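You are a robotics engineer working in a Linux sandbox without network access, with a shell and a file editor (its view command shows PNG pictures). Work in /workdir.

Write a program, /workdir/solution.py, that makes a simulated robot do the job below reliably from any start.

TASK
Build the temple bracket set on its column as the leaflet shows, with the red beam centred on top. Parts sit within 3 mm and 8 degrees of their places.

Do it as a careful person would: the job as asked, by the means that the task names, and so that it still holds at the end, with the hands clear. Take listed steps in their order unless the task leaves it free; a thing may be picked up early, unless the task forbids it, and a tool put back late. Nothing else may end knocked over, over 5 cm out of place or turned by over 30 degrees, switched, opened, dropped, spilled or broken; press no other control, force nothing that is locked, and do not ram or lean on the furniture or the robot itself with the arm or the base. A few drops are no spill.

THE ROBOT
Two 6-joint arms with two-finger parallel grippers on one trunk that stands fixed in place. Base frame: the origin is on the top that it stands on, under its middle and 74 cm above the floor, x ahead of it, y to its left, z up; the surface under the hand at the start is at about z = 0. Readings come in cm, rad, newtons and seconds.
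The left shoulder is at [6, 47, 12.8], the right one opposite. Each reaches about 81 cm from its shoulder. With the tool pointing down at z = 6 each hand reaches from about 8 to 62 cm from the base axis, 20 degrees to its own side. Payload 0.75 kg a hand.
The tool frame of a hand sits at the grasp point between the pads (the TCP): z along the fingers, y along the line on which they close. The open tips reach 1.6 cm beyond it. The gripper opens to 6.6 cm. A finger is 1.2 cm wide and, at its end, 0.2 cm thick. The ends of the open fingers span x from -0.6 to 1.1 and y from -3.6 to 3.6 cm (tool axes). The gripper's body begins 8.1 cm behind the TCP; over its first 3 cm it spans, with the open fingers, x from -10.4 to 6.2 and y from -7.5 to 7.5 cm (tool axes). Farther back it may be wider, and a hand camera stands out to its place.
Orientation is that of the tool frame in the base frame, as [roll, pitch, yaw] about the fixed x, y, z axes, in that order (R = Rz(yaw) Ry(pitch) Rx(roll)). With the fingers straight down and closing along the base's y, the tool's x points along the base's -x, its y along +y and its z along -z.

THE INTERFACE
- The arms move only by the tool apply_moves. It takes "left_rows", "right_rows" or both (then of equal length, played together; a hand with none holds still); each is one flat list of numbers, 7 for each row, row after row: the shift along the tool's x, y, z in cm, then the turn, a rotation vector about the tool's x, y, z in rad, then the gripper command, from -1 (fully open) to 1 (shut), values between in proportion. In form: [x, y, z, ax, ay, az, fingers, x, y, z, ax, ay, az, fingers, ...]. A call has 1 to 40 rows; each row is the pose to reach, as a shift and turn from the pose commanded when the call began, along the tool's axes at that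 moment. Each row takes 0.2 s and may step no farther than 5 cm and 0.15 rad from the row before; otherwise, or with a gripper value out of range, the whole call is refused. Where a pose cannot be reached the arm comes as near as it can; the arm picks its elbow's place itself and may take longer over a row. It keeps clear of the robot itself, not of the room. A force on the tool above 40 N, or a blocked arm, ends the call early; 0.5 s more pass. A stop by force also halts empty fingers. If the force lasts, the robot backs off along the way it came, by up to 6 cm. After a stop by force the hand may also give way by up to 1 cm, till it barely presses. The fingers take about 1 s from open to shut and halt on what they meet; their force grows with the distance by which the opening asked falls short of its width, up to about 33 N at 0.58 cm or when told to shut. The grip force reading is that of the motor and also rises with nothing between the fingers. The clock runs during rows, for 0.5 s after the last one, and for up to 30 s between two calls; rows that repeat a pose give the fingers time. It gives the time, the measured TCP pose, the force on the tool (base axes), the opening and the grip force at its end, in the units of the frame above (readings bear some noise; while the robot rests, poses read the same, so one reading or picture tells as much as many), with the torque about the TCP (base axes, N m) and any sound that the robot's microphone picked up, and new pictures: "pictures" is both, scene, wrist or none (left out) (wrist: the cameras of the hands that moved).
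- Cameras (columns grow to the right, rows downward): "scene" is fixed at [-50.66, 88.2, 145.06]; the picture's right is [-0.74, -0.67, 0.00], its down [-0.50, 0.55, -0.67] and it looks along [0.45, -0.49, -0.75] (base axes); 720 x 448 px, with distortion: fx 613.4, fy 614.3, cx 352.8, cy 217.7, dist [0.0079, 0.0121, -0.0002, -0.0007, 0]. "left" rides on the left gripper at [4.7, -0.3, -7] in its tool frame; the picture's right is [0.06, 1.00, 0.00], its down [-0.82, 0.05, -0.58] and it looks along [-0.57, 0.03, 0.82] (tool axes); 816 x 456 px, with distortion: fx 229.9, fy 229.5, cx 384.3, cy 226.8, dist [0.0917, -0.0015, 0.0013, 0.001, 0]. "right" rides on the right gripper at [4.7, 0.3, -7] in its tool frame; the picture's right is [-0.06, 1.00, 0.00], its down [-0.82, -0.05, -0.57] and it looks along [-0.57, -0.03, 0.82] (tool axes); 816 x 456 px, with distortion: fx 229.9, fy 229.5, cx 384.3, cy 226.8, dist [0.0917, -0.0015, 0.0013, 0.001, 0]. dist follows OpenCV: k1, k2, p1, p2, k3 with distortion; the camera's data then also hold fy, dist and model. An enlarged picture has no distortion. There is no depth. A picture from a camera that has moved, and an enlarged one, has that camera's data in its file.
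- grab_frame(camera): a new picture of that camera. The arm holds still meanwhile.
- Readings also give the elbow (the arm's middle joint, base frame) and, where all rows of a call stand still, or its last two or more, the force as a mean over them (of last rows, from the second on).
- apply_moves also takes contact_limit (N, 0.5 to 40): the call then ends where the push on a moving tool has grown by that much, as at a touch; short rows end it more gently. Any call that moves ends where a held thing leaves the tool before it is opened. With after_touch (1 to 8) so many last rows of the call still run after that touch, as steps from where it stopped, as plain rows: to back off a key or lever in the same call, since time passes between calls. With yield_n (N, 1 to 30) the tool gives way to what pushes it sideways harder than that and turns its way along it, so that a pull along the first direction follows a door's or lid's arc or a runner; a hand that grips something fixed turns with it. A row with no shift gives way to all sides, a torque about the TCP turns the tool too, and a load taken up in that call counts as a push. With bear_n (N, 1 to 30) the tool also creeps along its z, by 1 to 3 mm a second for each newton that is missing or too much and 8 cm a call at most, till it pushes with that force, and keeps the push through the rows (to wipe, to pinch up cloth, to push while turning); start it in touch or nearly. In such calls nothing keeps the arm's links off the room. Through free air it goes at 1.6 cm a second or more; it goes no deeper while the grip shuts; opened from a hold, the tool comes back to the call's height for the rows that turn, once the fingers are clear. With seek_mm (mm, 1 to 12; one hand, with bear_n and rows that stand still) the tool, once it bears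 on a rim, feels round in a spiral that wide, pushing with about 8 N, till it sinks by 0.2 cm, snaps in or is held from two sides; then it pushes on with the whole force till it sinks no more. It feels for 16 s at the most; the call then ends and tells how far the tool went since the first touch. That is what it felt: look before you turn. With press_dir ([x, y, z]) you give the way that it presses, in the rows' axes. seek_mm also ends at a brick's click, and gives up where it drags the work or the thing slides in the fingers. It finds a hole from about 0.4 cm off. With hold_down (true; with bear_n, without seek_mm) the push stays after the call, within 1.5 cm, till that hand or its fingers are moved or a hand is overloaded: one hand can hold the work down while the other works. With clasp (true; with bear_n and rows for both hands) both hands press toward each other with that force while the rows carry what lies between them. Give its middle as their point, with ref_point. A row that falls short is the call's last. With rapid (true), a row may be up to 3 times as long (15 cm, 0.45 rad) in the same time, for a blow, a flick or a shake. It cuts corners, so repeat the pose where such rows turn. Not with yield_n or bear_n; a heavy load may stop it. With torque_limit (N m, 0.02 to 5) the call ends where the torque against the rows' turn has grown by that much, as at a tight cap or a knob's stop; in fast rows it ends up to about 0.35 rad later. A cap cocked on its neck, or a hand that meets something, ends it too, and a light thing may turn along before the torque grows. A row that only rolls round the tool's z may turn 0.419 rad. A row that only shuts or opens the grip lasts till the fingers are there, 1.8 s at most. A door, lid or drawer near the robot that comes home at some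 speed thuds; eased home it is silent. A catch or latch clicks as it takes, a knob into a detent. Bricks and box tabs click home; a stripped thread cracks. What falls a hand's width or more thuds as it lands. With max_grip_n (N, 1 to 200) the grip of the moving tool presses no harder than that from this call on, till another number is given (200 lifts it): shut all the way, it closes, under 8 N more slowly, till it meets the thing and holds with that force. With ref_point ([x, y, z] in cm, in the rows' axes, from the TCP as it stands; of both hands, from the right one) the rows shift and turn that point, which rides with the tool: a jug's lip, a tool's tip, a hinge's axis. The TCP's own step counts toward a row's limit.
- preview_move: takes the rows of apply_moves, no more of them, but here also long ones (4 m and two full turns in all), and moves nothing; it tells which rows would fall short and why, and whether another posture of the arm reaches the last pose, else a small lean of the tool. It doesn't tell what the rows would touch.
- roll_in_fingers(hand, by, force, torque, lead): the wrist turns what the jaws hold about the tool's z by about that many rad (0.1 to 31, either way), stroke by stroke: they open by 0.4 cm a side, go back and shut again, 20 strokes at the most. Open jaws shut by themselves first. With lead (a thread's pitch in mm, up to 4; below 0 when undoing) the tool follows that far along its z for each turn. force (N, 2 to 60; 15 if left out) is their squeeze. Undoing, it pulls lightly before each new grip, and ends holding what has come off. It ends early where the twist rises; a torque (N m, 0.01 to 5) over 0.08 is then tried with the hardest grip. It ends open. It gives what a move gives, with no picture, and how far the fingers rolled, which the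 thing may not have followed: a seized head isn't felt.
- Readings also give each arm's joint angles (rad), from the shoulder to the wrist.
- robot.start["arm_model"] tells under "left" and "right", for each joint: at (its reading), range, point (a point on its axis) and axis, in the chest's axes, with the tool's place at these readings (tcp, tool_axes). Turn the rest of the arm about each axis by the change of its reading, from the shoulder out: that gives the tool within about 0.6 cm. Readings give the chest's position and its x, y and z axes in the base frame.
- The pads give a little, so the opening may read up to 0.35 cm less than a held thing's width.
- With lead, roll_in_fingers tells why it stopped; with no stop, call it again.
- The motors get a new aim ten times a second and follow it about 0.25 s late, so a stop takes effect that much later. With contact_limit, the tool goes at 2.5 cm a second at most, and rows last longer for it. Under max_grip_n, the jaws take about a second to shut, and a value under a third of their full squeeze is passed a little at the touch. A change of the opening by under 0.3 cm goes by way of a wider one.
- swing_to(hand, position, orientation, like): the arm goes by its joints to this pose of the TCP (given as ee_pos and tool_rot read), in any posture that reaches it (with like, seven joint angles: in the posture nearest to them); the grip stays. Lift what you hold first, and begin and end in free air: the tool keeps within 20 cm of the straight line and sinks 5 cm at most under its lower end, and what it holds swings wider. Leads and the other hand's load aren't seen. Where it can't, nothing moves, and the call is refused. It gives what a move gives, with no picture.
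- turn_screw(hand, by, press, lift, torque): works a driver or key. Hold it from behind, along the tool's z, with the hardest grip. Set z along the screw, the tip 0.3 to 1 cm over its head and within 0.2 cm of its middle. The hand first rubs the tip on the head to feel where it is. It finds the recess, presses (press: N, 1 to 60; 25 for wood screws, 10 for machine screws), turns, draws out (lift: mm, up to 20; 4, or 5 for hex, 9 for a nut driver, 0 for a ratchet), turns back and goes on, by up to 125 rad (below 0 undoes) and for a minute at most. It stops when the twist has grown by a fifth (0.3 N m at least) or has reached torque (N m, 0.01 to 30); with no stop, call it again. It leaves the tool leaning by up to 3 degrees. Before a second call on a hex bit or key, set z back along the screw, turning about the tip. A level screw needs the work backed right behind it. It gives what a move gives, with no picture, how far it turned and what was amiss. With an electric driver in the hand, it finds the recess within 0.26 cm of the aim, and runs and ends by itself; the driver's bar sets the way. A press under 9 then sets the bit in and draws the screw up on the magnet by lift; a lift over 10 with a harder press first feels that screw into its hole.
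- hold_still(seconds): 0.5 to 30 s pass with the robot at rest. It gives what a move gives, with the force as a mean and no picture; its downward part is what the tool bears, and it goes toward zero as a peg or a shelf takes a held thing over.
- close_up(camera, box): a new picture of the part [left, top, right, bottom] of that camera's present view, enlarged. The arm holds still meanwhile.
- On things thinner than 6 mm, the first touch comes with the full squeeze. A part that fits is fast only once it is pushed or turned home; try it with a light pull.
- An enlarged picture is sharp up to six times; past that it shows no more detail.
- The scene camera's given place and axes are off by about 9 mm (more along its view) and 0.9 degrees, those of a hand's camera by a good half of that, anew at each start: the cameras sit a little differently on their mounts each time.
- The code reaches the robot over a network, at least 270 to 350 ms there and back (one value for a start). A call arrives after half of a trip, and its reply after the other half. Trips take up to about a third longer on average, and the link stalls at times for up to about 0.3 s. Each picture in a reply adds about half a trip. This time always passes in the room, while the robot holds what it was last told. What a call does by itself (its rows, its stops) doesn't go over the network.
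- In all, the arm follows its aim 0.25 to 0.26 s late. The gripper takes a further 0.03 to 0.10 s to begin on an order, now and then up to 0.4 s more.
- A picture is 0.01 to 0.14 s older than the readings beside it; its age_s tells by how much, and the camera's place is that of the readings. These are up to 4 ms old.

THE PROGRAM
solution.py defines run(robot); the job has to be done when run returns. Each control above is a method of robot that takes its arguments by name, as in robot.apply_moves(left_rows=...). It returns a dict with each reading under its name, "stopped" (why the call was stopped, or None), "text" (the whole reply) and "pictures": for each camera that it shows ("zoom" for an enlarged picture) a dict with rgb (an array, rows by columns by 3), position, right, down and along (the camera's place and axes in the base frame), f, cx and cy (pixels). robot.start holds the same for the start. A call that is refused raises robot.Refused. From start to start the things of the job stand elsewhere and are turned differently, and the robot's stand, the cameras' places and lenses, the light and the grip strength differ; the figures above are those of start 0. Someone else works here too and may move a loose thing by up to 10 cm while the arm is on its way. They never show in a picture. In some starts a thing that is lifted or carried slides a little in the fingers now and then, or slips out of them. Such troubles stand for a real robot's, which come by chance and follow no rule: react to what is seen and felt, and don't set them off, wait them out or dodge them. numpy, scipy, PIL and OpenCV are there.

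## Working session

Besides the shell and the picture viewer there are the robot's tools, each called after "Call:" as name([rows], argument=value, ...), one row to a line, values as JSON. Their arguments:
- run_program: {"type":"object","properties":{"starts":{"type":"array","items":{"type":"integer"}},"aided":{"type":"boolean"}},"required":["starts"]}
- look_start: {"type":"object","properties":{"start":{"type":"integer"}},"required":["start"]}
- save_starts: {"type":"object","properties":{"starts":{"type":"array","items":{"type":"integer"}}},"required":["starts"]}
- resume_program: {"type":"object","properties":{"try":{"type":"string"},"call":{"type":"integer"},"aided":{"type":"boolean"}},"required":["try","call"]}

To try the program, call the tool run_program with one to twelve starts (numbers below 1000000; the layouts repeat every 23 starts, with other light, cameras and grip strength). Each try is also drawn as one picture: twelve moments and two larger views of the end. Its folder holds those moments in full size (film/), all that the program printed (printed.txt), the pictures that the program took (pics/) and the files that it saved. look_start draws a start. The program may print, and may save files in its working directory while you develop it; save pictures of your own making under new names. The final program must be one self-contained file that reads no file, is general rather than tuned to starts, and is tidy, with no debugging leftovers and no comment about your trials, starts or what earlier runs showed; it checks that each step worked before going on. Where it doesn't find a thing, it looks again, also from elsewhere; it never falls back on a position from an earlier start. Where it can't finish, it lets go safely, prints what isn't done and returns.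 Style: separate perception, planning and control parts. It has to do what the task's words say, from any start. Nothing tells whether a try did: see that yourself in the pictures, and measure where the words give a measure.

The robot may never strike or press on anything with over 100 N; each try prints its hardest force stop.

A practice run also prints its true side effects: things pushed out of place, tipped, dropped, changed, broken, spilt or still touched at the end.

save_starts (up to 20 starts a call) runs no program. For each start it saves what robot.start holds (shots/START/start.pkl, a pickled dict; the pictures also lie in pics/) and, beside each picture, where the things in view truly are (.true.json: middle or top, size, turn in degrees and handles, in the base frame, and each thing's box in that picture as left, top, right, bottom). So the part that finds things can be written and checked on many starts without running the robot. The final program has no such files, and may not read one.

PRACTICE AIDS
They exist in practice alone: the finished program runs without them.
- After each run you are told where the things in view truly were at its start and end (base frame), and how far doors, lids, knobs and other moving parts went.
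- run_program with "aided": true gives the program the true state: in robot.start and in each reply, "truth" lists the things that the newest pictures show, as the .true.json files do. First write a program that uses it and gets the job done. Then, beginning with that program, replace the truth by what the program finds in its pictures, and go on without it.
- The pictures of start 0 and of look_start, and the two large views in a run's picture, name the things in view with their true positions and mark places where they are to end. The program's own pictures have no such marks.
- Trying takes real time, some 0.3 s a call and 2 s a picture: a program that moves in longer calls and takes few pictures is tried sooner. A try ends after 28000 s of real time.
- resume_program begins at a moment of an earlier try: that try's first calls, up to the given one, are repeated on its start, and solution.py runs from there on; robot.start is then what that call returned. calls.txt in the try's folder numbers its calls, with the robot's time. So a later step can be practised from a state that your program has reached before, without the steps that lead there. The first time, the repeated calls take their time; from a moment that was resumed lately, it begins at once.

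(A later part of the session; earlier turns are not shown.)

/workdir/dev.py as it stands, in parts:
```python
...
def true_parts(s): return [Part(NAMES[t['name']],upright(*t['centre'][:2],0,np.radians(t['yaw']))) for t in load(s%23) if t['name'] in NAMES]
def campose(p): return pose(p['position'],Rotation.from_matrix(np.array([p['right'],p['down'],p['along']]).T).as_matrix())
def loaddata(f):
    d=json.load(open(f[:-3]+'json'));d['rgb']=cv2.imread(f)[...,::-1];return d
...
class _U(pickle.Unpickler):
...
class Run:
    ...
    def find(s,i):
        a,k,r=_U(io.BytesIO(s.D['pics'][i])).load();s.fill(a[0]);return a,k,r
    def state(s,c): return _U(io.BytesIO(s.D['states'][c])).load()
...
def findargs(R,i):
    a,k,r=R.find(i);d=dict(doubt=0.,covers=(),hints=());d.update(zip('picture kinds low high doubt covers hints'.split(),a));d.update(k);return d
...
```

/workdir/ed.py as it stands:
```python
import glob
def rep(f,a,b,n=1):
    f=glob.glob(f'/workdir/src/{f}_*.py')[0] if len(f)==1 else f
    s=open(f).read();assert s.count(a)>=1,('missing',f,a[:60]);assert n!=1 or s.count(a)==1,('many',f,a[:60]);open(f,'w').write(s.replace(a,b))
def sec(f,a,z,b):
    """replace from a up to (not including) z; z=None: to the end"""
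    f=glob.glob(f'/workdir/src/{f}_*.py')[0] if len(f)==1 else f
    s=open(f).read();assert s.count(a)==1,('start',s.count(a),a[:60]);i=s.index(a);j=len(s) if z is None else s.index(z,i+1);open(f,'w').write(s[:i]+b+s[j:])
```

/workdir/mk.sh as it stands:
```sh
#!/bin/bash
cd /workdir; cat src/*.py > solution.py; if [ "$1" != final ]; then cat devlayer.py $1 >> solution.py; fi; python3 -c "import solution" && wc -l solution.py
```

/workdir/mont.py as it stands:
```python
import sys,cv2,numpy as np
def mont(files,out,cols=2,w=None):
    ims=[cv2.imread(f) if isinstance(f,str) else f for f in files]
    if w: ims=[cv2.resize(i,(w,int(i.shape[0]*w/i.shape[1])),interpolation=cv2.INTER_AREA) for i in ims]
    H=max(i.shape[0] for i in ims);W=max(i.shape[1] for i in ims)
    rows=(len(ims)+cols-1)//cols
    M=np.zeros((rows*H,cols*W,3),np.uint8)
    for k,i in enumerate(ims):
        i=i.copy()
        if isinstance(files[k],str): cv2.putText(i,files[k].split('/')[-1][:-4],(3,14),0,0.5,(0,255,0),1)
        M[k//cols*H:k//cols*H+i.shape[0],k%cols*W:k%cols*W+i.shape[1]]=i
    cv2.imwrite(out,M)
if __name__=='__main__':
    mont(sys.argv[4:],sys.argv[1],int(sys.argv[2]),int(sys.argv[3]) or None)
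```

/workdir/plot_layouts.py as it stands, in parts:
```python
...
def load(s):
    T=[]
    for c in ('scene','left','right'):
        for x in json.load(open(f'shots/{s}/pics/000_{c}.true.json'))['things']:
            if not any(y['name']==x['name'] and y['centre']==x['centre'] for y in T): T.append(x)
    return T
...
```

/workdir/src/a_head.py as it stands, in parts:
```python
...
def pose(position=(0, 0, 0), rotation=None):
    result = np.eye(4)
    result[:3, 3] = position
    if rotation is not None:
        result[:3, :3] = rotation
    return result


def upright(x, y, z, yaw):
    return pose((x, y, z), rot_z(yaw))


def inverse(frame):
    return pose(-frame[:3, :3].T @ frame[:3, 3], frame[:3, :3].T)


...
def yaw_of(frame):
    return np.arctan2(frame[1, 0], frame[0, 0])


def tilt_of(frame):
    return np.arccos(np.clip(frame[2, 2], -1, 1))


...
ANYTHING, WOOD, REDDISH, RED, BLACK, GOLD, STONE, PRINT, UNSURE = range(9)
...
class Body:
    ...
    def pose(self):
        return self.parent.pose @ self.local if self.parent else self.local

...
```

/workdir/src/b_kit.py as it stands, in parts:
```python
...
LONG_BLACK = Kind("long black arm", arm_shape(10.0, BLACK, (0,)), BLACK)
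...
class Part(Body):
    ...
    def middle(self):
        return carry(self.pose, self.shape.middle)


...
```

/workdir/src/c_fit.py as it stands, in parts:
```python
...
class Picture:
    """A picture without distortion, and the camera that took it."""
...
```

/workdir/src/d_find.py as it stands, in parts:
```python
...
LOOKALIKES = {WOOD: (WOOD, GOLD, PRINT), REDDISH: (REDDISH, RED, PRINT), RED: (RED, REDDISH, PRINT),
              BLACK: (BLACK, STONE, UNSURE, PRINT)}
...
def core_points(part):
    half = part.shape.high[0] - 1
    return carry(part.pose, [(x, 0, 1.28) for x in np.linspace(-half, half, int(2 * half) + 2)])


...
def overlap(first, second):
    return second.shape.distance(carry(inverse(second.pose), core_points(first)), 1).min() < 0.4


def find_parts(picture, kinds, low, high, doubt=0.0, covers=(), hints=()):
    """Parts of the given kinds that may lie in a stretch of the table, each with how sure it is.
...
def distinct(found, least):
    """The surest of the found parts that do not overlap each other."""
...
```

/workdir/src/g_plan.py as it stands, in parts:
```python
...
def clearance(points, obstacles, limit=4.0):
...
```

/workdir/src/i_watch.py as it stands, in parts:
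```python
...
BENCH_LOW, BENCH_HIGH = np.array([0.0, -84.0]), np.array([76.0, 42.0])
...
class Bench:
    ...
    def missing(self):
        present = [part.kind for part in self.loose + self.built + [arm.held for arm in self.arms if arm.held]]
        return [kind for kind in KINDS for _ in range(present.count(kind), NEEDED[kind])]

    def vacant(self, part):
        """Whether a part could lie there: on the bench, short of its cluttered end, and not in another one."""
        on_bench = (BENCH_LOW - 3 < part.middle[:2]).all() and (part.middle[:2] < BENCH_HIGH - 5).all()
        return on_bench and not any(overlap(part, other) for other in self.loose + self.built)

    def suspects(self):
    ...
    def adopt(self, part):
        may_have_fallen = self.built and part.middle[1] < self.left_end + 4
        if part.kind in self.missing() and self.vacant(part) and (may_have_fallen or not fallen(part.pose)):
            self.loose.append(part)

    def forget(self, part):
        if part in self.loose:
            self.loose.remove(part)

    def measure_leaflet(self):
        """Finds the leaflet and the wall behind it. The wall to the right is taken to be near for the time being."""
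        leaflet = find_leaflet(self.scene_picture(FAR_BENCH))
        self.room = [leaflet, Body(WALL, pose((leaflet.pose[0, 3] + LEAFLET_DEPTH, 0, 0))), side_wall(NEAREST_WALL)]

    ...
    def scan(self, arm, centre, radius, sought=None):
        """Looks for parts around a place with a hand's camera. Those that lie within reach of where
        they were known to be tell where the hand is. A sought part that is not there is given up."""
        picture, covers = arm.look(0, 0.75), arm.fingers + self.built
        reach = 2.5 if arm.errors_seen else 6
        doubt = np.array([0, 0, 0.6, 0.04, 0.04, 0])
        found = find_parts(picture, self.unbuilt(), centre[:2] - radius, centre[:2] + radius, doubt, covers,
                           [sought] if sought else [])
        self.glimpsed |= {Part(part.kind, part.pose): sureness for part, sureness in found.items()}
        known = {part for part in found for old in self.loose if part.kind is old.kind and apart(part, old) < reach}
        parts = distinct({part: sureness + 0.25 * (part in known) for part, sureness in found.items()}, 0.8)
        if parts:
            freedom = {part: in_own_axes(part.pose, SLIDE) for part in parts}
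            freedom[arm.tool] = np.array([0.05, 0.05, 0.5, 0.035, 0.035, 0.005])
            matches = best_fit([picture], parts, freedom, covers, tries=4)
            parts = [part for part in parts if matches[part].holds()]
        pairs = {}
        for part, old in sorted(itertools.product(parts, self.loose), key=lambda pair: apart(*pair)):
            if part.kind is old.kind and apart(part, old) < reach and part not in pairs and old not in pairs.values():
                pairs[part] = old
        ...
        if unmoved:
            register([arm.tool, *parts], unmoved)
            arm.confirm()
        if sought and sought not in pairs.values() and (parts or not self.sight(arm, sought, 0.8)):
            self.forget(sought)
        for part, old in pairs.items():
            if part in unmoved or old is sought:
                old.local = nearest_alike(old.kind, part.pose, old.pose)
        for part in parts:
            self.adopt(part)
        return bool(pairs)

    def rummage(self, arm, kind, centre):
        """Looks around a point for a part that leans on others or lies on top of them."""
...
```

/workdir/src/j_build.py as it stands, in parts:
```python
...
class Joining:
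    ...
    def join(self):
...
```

View /workdir/v/a.png

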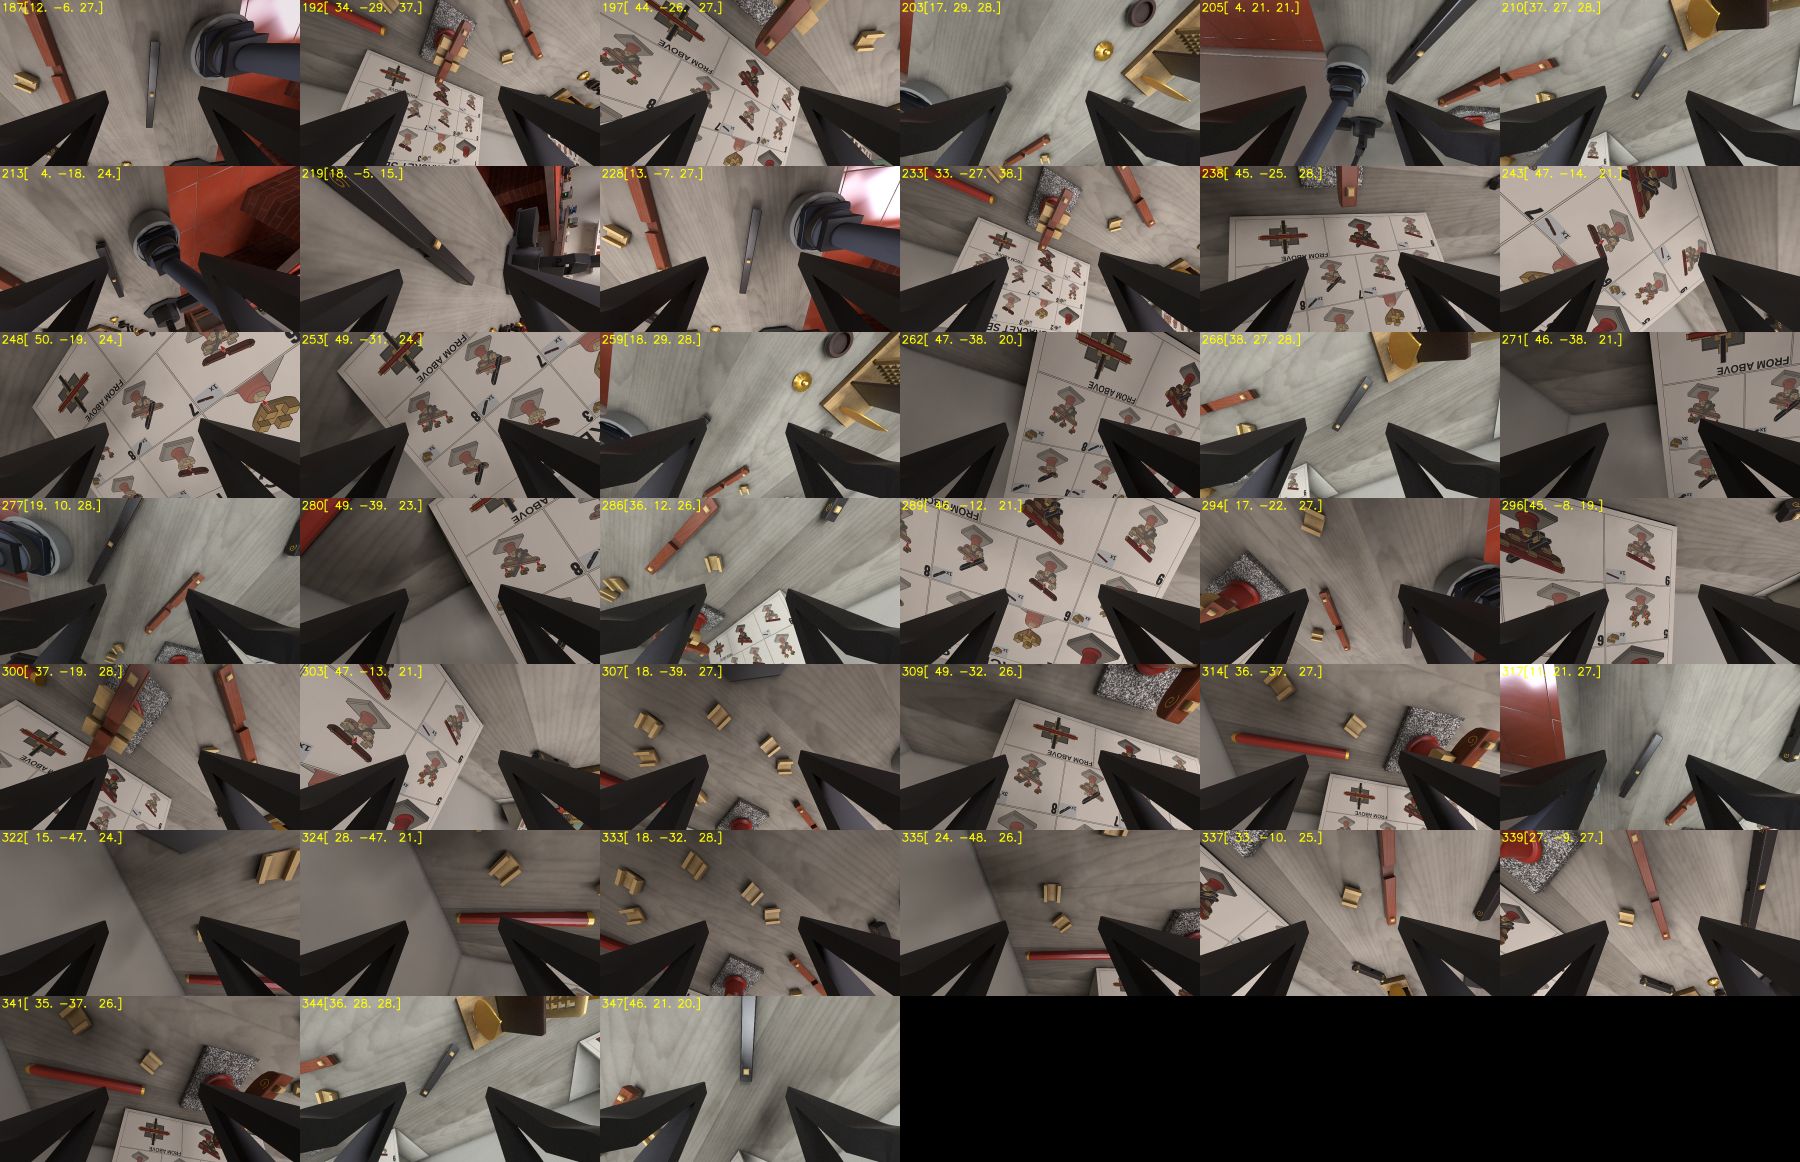

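```bash
cd /workdir && export OMP_NUM_THREADS=1 OPENBLAS_NUM_THREADS=1 && sed -n 1,50p src/e_room.py && cat > t_260c.py <<'EOF'
from dev import *
R=Run('049_start260')
nm=lambda b:''.join(w[0] for w in b.kind.name.split())
show=lambda r:'; '.join('%s %.2f (%.1f %.1f %.0f t%.0f)'%(nm(p),r[p],*p.pose[:2,3],np.degrees(yaw_of(p.pose)),np.degrees(tilt_of(p.pose))) for p in sorted(r,key=r.get,reverse=True) if r[p]>.45)
for n,i,c,rad in [('016',4,(41.7,-17.6),20),('020',7,(41,5.6),18),('024',6,(37.3,35.2),18),('028',8,(40.7,6.4),18)]:
    d=findargs(R,i);data=loaddata(f'runs/048_start260/pics/{n}_zoom.png');old=loaddata(R.files[d['picture'].number])
    cam=d['picture'].camera;tool=cam.parent
    tool.local=campose(data)@inverse(campose(old))@tool.local
    p=Picture(data,cam);c=np.array(c)
    print(n,show(find_parts(p,d['kinds'],c-rad,c+rad,d['doubt'],d['covers'][:2])))
EOF
python3 t_260c.py; awk '{d=$2-p; p=$2; if($1<=30) printf "%s:%s:%s(%.0f) ", $1,$2,substr($4,1,5),d}' runs/048_start260/calls.txt
```

```text
# ======================================================================
# Perception: the room
# ======================================================================

LEAFLET_WIDTH, LEAFLET_DEPTH = 42, 19.5
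NEAREST_WALL = -56.0  # to the right, where it would touch the robot's base
WALL = block((0, 30), (-150, 150), (-1, 150))
CLUTTER = block((22, 70), (3, 80), (0, 13))


def line_contrast(picture, heading, levels, along, most_slant):
    """For lines on the table at several levels along a heading, and at several slants
    (in degrees): the step in colour over each line, at each point along it."""
    slants = np.radians(np.arange(-most_slant, most_slant + 0.1, 0.5))
    image = np.log(cv2.GaussianBlur(picture.rgb, (0, 0), 0.8) + 10)
    steps = []
    for slant in slants:
        level = levels[:, None] + np.tan(slant) * (along - along.mean())
        points = np.stack(np.broadcast_arrays(level, along, 0.0), -1)
        beyond, before = (picture.project((points + (shift, 0, 0)) @ rot_z(heading).T) for shift in (0.5, -0.5))
        steps.append((read_pixels(image, beyond) - read_pixels(image, before)) * picture.holds(beyond)[..., None])
    return slants, np.array(steps)


def side_wall(y, slant=0.0):
    return Body(WALL, upright(45, y, 0, -np.pi / 2 - slant))


def find_wall(picture, nearest, covers):
    """The wall to the right. If none shows past the covers, it is taken to be as near as it may be."""
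    levels, along = np.arange(-nearest, 95, CELL), np.arange(20, 71)
    slants, steps = line_contrast(picture, -np.pi / 2, levels, along, 2.5)
    eye = picture.camera.pose[:3, 3]
    hidden = cast(covers, eye, np.array(cuboid(along, -levels, [0])) - eye)[0].reshape(len(along), -1).T < 1
    shown = cv2.dilate(hidden.astype(np.uint8), np.ones((17, 5))) == 0
    contrast = length(median_filter(steps, (1, 1, 11, 1)))
    scores = np.zeros(contrast.shape[:2])
    for level in np.flatnonzero(shown.sum(1) >= 15):
        scores[:, level] = np.quantile(contrast[:, level, shown[level]], 0.3, axis=-1)
    best = scores.max(0)
    clear = (best == maximum_filter1d(best, 13)) & (best > max(0.7 * best.max(), 0.06))
    first = np.argmax(clear)
    return side_wall(-levels[first], slants[scores[:, first].argmax()] * clear.any())


def find_leaflet(picture):
    """The leaflet's stand, from the bright edge at its foot."""
    levels, along = np.arange(44, 66, CELL), np.arange(-70, 40)
    slants, steps = line_contrast(picture, 0, levels, along, 7)
    scores = uniform_filter1d(np.clip(steps.min(-1), 0, 0.7), LEAFLET_WIDTH, mode="constant")
016 c 0.94 (42.5 -22.5 1 t0); sb 0.84 (38.1 -3.4 133 t0); lra 0.68 (30.2 -5.3 73 t0); sra 0.54 (21.5 3.5 99 t0)
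020 sb 0.97 (38.8 -3.4 132 t0); lb 0.81 (42.2 5.1 23 t0); lra 0.72 (30.8 -3.8 72 t0); sb 0.48 (41.5 3.8 -151 t180)
024 sba 0.72 (45.0 24.0 117 t0); lba 0.70 (42.6 28.7 118 t0); sb 0.46 (42.4 41.8 1 t90)
028 lb 1.00 (41.2 6.6 27 t0)
1:1.4:apply(1) 2:1.7:close(0) 3:5.0:apply(3) 4:5.3:close(0) 5:7.3:close(2) 6:7.9:close(1) 7:13.6:close(6) 8:20.7:close(7) 9:26.4:close(6) 10:38.0:apply(12) 11:38.3:close(0) 12:42.7:close(4) 13:45.0:apply(2) 14:45.4:close(0) 15:52.0:apply(7) 16:54.0:apply(2) 17:54.3:close(0) 18:60.3:apply(6) 19:64.0:apply(4) 20:64.3:close(0) 21:67.3:apply(3) 22:68.9:apply(2) 23:69.3:close(0) 24:70.6:swing(1) 25:71.7:swing(1) 26:72.8:swing(1) 27:73.9:swing(1) 28:74.3:close(0) 29:75.6:swing(1) 30:76.7:swing(1) 
```

```bash
cd /workdir && export OMP_NUM_THREADS=1 OPENBLAS_NUM_THREADS=1 && sed -n 50,70p src/e_room.py && grep -n "COLUMN = " -A6 src/b_kit.py && python3 - <<'EOF'
from ed import *
rep('i','''        """Whether a part could lie there: on the bench, short of its cluttered end, and not in another one."""
        on_bench = (BENCH_LOW - 3 < part.middle[:2]).all() and (part.middle[:2] < BENCH_HIGH - 5).all()
        return on_bench and not any(overlap(part, other) for other in self.loose + self.built)
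''','''        """Whether a part could lie there: on the bench, short of its cluttered end, and not in another thing."""
        on_bench = (BENCH_LOW - 3 < part.middle[:2]).all() and (part.middle[:2] < BENCH_HIGH - 5).all()
        printed = clearance(part.middle, self.room[:1]) < -1
        return on_bench and not printed and not any(overlap(part, other) for other in self.loose + self.built)
''')
rep('i','''    def measure_leaflet(self):
''','''    def overrule(self, part):
        """Gives up what a missing part, now seen from close by, had been taken for."""
        for old in list(self.loose):
            alike = old.kind is not part.kind and old.kind.material in LOOKALIKES[part.kind.material]
            if alike and part.kind in self.missing() and overlap(part, old):
                self.forget(old)

    def measure_leaflet(self):
''')
rep('i','''        for part in parts:
            self.adopt(part)
        return bool(pairs)
''','''        for part in parts:
            self.overrule(part)
            self.adopt(part)
        return bool(pairs)
''')
EOF
cat > t_260d.py <<'EOF'
from dev import *
R=Run('049_start260')
nm=lambda b:''.join(w[0] for w in b.kind.name.split())
for n in ['177','182','210','268']:
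    B=R.state(105);b=B.bench;arm=B.arms[0]
    b.loose=[p for p in b.loose if p.kind.material!=BLACK]+[Part(LONG_BLACK,upright(47.1,19.6,0,np.radians(117)))]
    data=loaddata(f'runs/048_start260/pics/{n}_zoom.png')
    d=findargs(R,6);old=loaddata(R.files[d['picture'].number])
    arm.tool.local=campose(data)@inverse(campose(old))@d['picture'].camera.parent.local
    arm.look=lambda *a:Picture(data,arm.camera);arm.confirm=lambda:None
    b.scan(arm,np.array([43,26,2.]),18)
    print(n,[(nm(p),p.middle.round(1)) for p in b.loose if p.kind.material==BLACK],[k.name for k in b.missing()])
# true parts against the measured leaflet, and how often a sure find of another kind lies on a true part
worst=[];wrong=0;total=0
for f in sorted(glob.glob('runs/04[0-9]_*/dev.pkl')+glob.glob('runs/03[6-9]_*/dev.pkl')):
    name=f.split('/')[1];s=int(name.split('start')[1])
    try:
        R=Run(name);ks=sorted(R.D['states']);B=R.state(ks[1]);room=B.bench.room[:1]
    except Exception as e: continue
    if not room: continue
    T=true_parts(s);worst.append(min(float(clearance(p.middle,room)) for p in T))
    for i in range(4,min(9,len(R.D['pics']))):
        a,k,r=_U(io.BytesIO(R.D['pics'][i])).load() if 0 else R.find(i)
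        if a[0].name=='scene': continue
        for p in distinct(dict(r),.8):
            total+=1;wrong+=any(t.kind is not p.kind and overlap(p,t) and t.kind.material in LOOKALIKES[p.kind.material] for t in T)
print(len(worst),'runs; least clearance of a true part from the leaflet',min(worst),'; sure finds',total,'wrong kind',wrong)
EOF
python3 t_260d.py
```

```text
    scores = uniform_filter1d(np.clip(steps.min(-1), 0, 0.7), LEAFLET_WIDTH, mode="constant")
    slant, level, middle = np.unravel_index(scores.argmax(), scores.shape)
    x = levels[level] + np.tan(slants[slant]) * (along[middle] - along.mean())
    half = LEAFLET_WIDTH / 2 + 1
    stand = [(back, y, z) for back, z in [(0, 0), (16, 26.5), (LEAFLET_DEPTH, 0)] for y in (-half, half)]
    return Body(Shape([Solid(stand, PRINT)]), upright(x, along[middle] - 0.5, 0, -slants[slant]))


70:COLUMN = Kind("column", column_shape(), RED, np.pi, ())
71-LARGE_BLOCK = Kind("large block", large_block_shape(), WOOD, np.pi / 2, ((np.pi, 0, 0), (np.pi / 2, 0, 0), (1, 0, 0)))
72-SMALL_BLOCK = Kind("small block", small_block_shape(), WOOD, np.pi,
73-                   ((np.pi, 0, 0), (np.pi / 2, 0, 0), (0, np.pi / 2, 0), (1.12, 0, 0), (0, 1.12, 0)))
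74-SHORT_REDDISH = Kind("short reddish arm", arm_shape(6.8, REDDISH, (-INNER_PEG, INNER_PEG)), REDDISH)
75-SHORT_BLACK = Kind("short black arm", arm_shape(6.8, BLACK, (-INNER_PEG, INNER_PEG)), BLACK)
76-LONG_REDDISH = Kind("long reddish arm", arm_shape(10.6, REDDISH, (-OUTER_PEG, OUTER_PEG)), REDDISH)
177 [('lba', array([47.1, 19.6,  1.6]))] ['short black arm']
182 [('lba', array([47.1, 19.6,  1.6]))] ['short black arm']
210 [('sba', array([45.3, 23.9,  1.6]))] ['long black arm']
268 [('sba', array([45.4, 23.8,  1.6]))] ['long black arm']
88 runs; least clearance of a true part from the leaflet -0.40300070080808226 ; sure finds 919 wrong kind 4
```

```bash
cd /workdir && export OMP_NUM_THREADS=1 OPENBLAS_NUM_THREADS=1 && cat > t_260e.py <<'EOF'
from dev import *
import dev
nm=lambda b:''.join(w[0] for w in b.kind.name.split())
show=lambda r:'; '.join('%s %.2f (%.1f %.1f %.0f t%.0f)'%(nm(p),r[p],*p.pose[:2,3],np.degrees(yaw_of(p.pose)),np.degrees(tilt_of(p.pose))) for p in sorted(r,key=r.get,reverse=True) if r[p]>.45)
R=Run('049_start260')
for n in ['177','182']:
    B=R.state(105);b=B.bench;arm=B.arms[0];b.glimpsed={}
    b.loose=[p for p in b.loose if p.kind.material!=BLACK]+[Part(LONG_BLACK,upright(47.1,19.6,0,np.radians(117)))]
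    data=loaddata(f'runs/048_start260/pics/{n}_zoom.png')
    d=findargs(R,6);old=loaddata(R.files[d['picture'].number])
    arm.tool.local=campose(data)@inverse(campose(old))@d['picture'].camera.parent.local
    arm.look=lambda *a:Picture(data,arm.camera);arm.confirm=lambda:None
    b.scan(arm,np.array([43,26,2.]),18);print(n,show(b.glimpsed))
worst=[]
for f in sorted(glob.glob('runs/04[0-9]_*/dev.pkl')+glob.glob('runs/03[6-9]_*/dev.pkl')):
    name=f.split('/')[1];s=int(name.split('start')[1])
    try:
        R=Run(name);ks=sorted(R.D['states']);B=R.state(ks[1]);room=B.bench.room[:1]
    except Exception as e: continue
    if not room or not B.bench.loose: continue
    worst.append(min((round(float(clearance(p.middle,room)),1),name,s%23,nm(p),p.middle[:2].round(1).tolist(),room[0].pose[:2,3].round(1).tolist(),round(min(float(clearance(q.middle,room)) for q in B.bench.loose),1)) for p in true_parts(s)))
for w in sorted(worst)[:10]: print(w)
EOF
python3 t_260e.py
```

```text
177 sba 0.78 (44.9 24.1 117 t0)
182 sba 0.92 (44.9 23.8 118 t0); lba 0.70 (47.3 19.1 118 t0); lba 0.64 (42.4 28.5 118 t0); lba 0.57 (47.3 19.1 118 t0); sb 0.54 (42.6 35.3 0 t90)
(-0.4, '040_start219', 12, 'rb', [58.4, -37.8], [55.4, -16.2], 0.1)
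(2.2, '039_start206', 22, 'sb', [52.4, -37.6], [54.2, -18.5], 2.1)
(2.4, '037_start149', 11, 'rb', [52.7, -35.7], [54.1, -11.5], 3.4)
(2.4, '038_start149', 11, 'rb', [52.7, -35.7], [54.1, -11.5], 3.4)
(2.7, '045_start252', 22, 'sb', [52.4, -37.6], [54.2, -13.3], 3.3)
(2.8, '041_start229', 22, 'sb', [52.4, -37.6], [54.3, -13.2], 3.1)
(3.4, '045_start250', 20, 'lra', [51.4, -5.7], [54.5, -10.2], 3.9)
(3.5, '036_start126', 11, 'rb', [52.7, -35.7], [54.0, -10.5], 3.9)
(3.8, '037_start181', 20, 'lra', [51.4, -5.7], [55.0, -15.5], 3.8)
(3.8, '037_start21', 21, 'sb', [51.1, -21.5], [54.7, -10.5], 3.9)
```

```bash
cd /workdir && export OMP_NUM_THREADS=1 OPENBLAS_NUM_THREADS=1 && python3 - <<'EOF'
from ed import *
rep('i','''        printed = clearance(part.middle, self.room[:1]) < -1
''','''        printed = clearance(core_points(part), self.room[:1]).max() < -0.5
''')
rep('i','''        parts = distinct({part: sureness + 0.25 * (part in known) for part, sureness in found.items()}, 0.8)
''','''        likely = known | {part for part, sureness in found.items() if part.kind in self.missing() and sureness > 0.8}
        parts = distinct({part: sureness + 0.25 * (part in likely) for part, sureness in found.items()}, 0.8)
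''')
EOF
sed -i 's/float(clearance(p.middle,room))/float(clearance(core_points(p),room).max())/' t_260d.py; python3 t_260d.py; grep -n "def distance" -A12 src/a_head.py; python3 unused.py; awk 'length>120' src/*.py | wc -l; ./mk.sh final; timeout 500 python3 t_mock.py 0 15 12 | tail
```

```text
177 [('lba', array([47.1, 19.6,  1.6]))] ['short black arm']
182 [('sba', array([44.9, 23.6,  1.6]))] ['long black arm']
210 [('sba', array([45.3, 23.9,  1.6]))] ['long black arm']
268 [('sba', array([45.4, 23.8,  1.6]))] ['long black arm']
88 runs; least clearance of a true part from the leaflet 2.554206404126555 ; sure finds 919 wrong kind 4
142:    def distance(self, points, limit):
143-        """Distance of points from the surface, below zero inside, cut off at the limit."""
144-        bound = length(np.maximum(np.maximum(self.low - points, points - self.high), 0))
145-        result = np.minimum(bound, limit)
146-        near = bound < limit
147-        if near.any():
148-            gap = np.min([(points[near] @ solid.planes[:, :3].T + solid.planes[:, 3]).max(1)
149-                          for solid in self.solids], axis=0)
150-            result[near] = np.minimum(np.where(gap > 0, np.maximum(gap, bound[near]), gap), limit)
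151-        return result
152-
153-
154-def resting(shape, rotation):
unused: ['_']
[]
blank runs [] few blanks [14]
0
2581 solution.py
0 built 14 calls 323 9s
15 built 14 calls 348 11s
12 built 14 calls 308 9s
```

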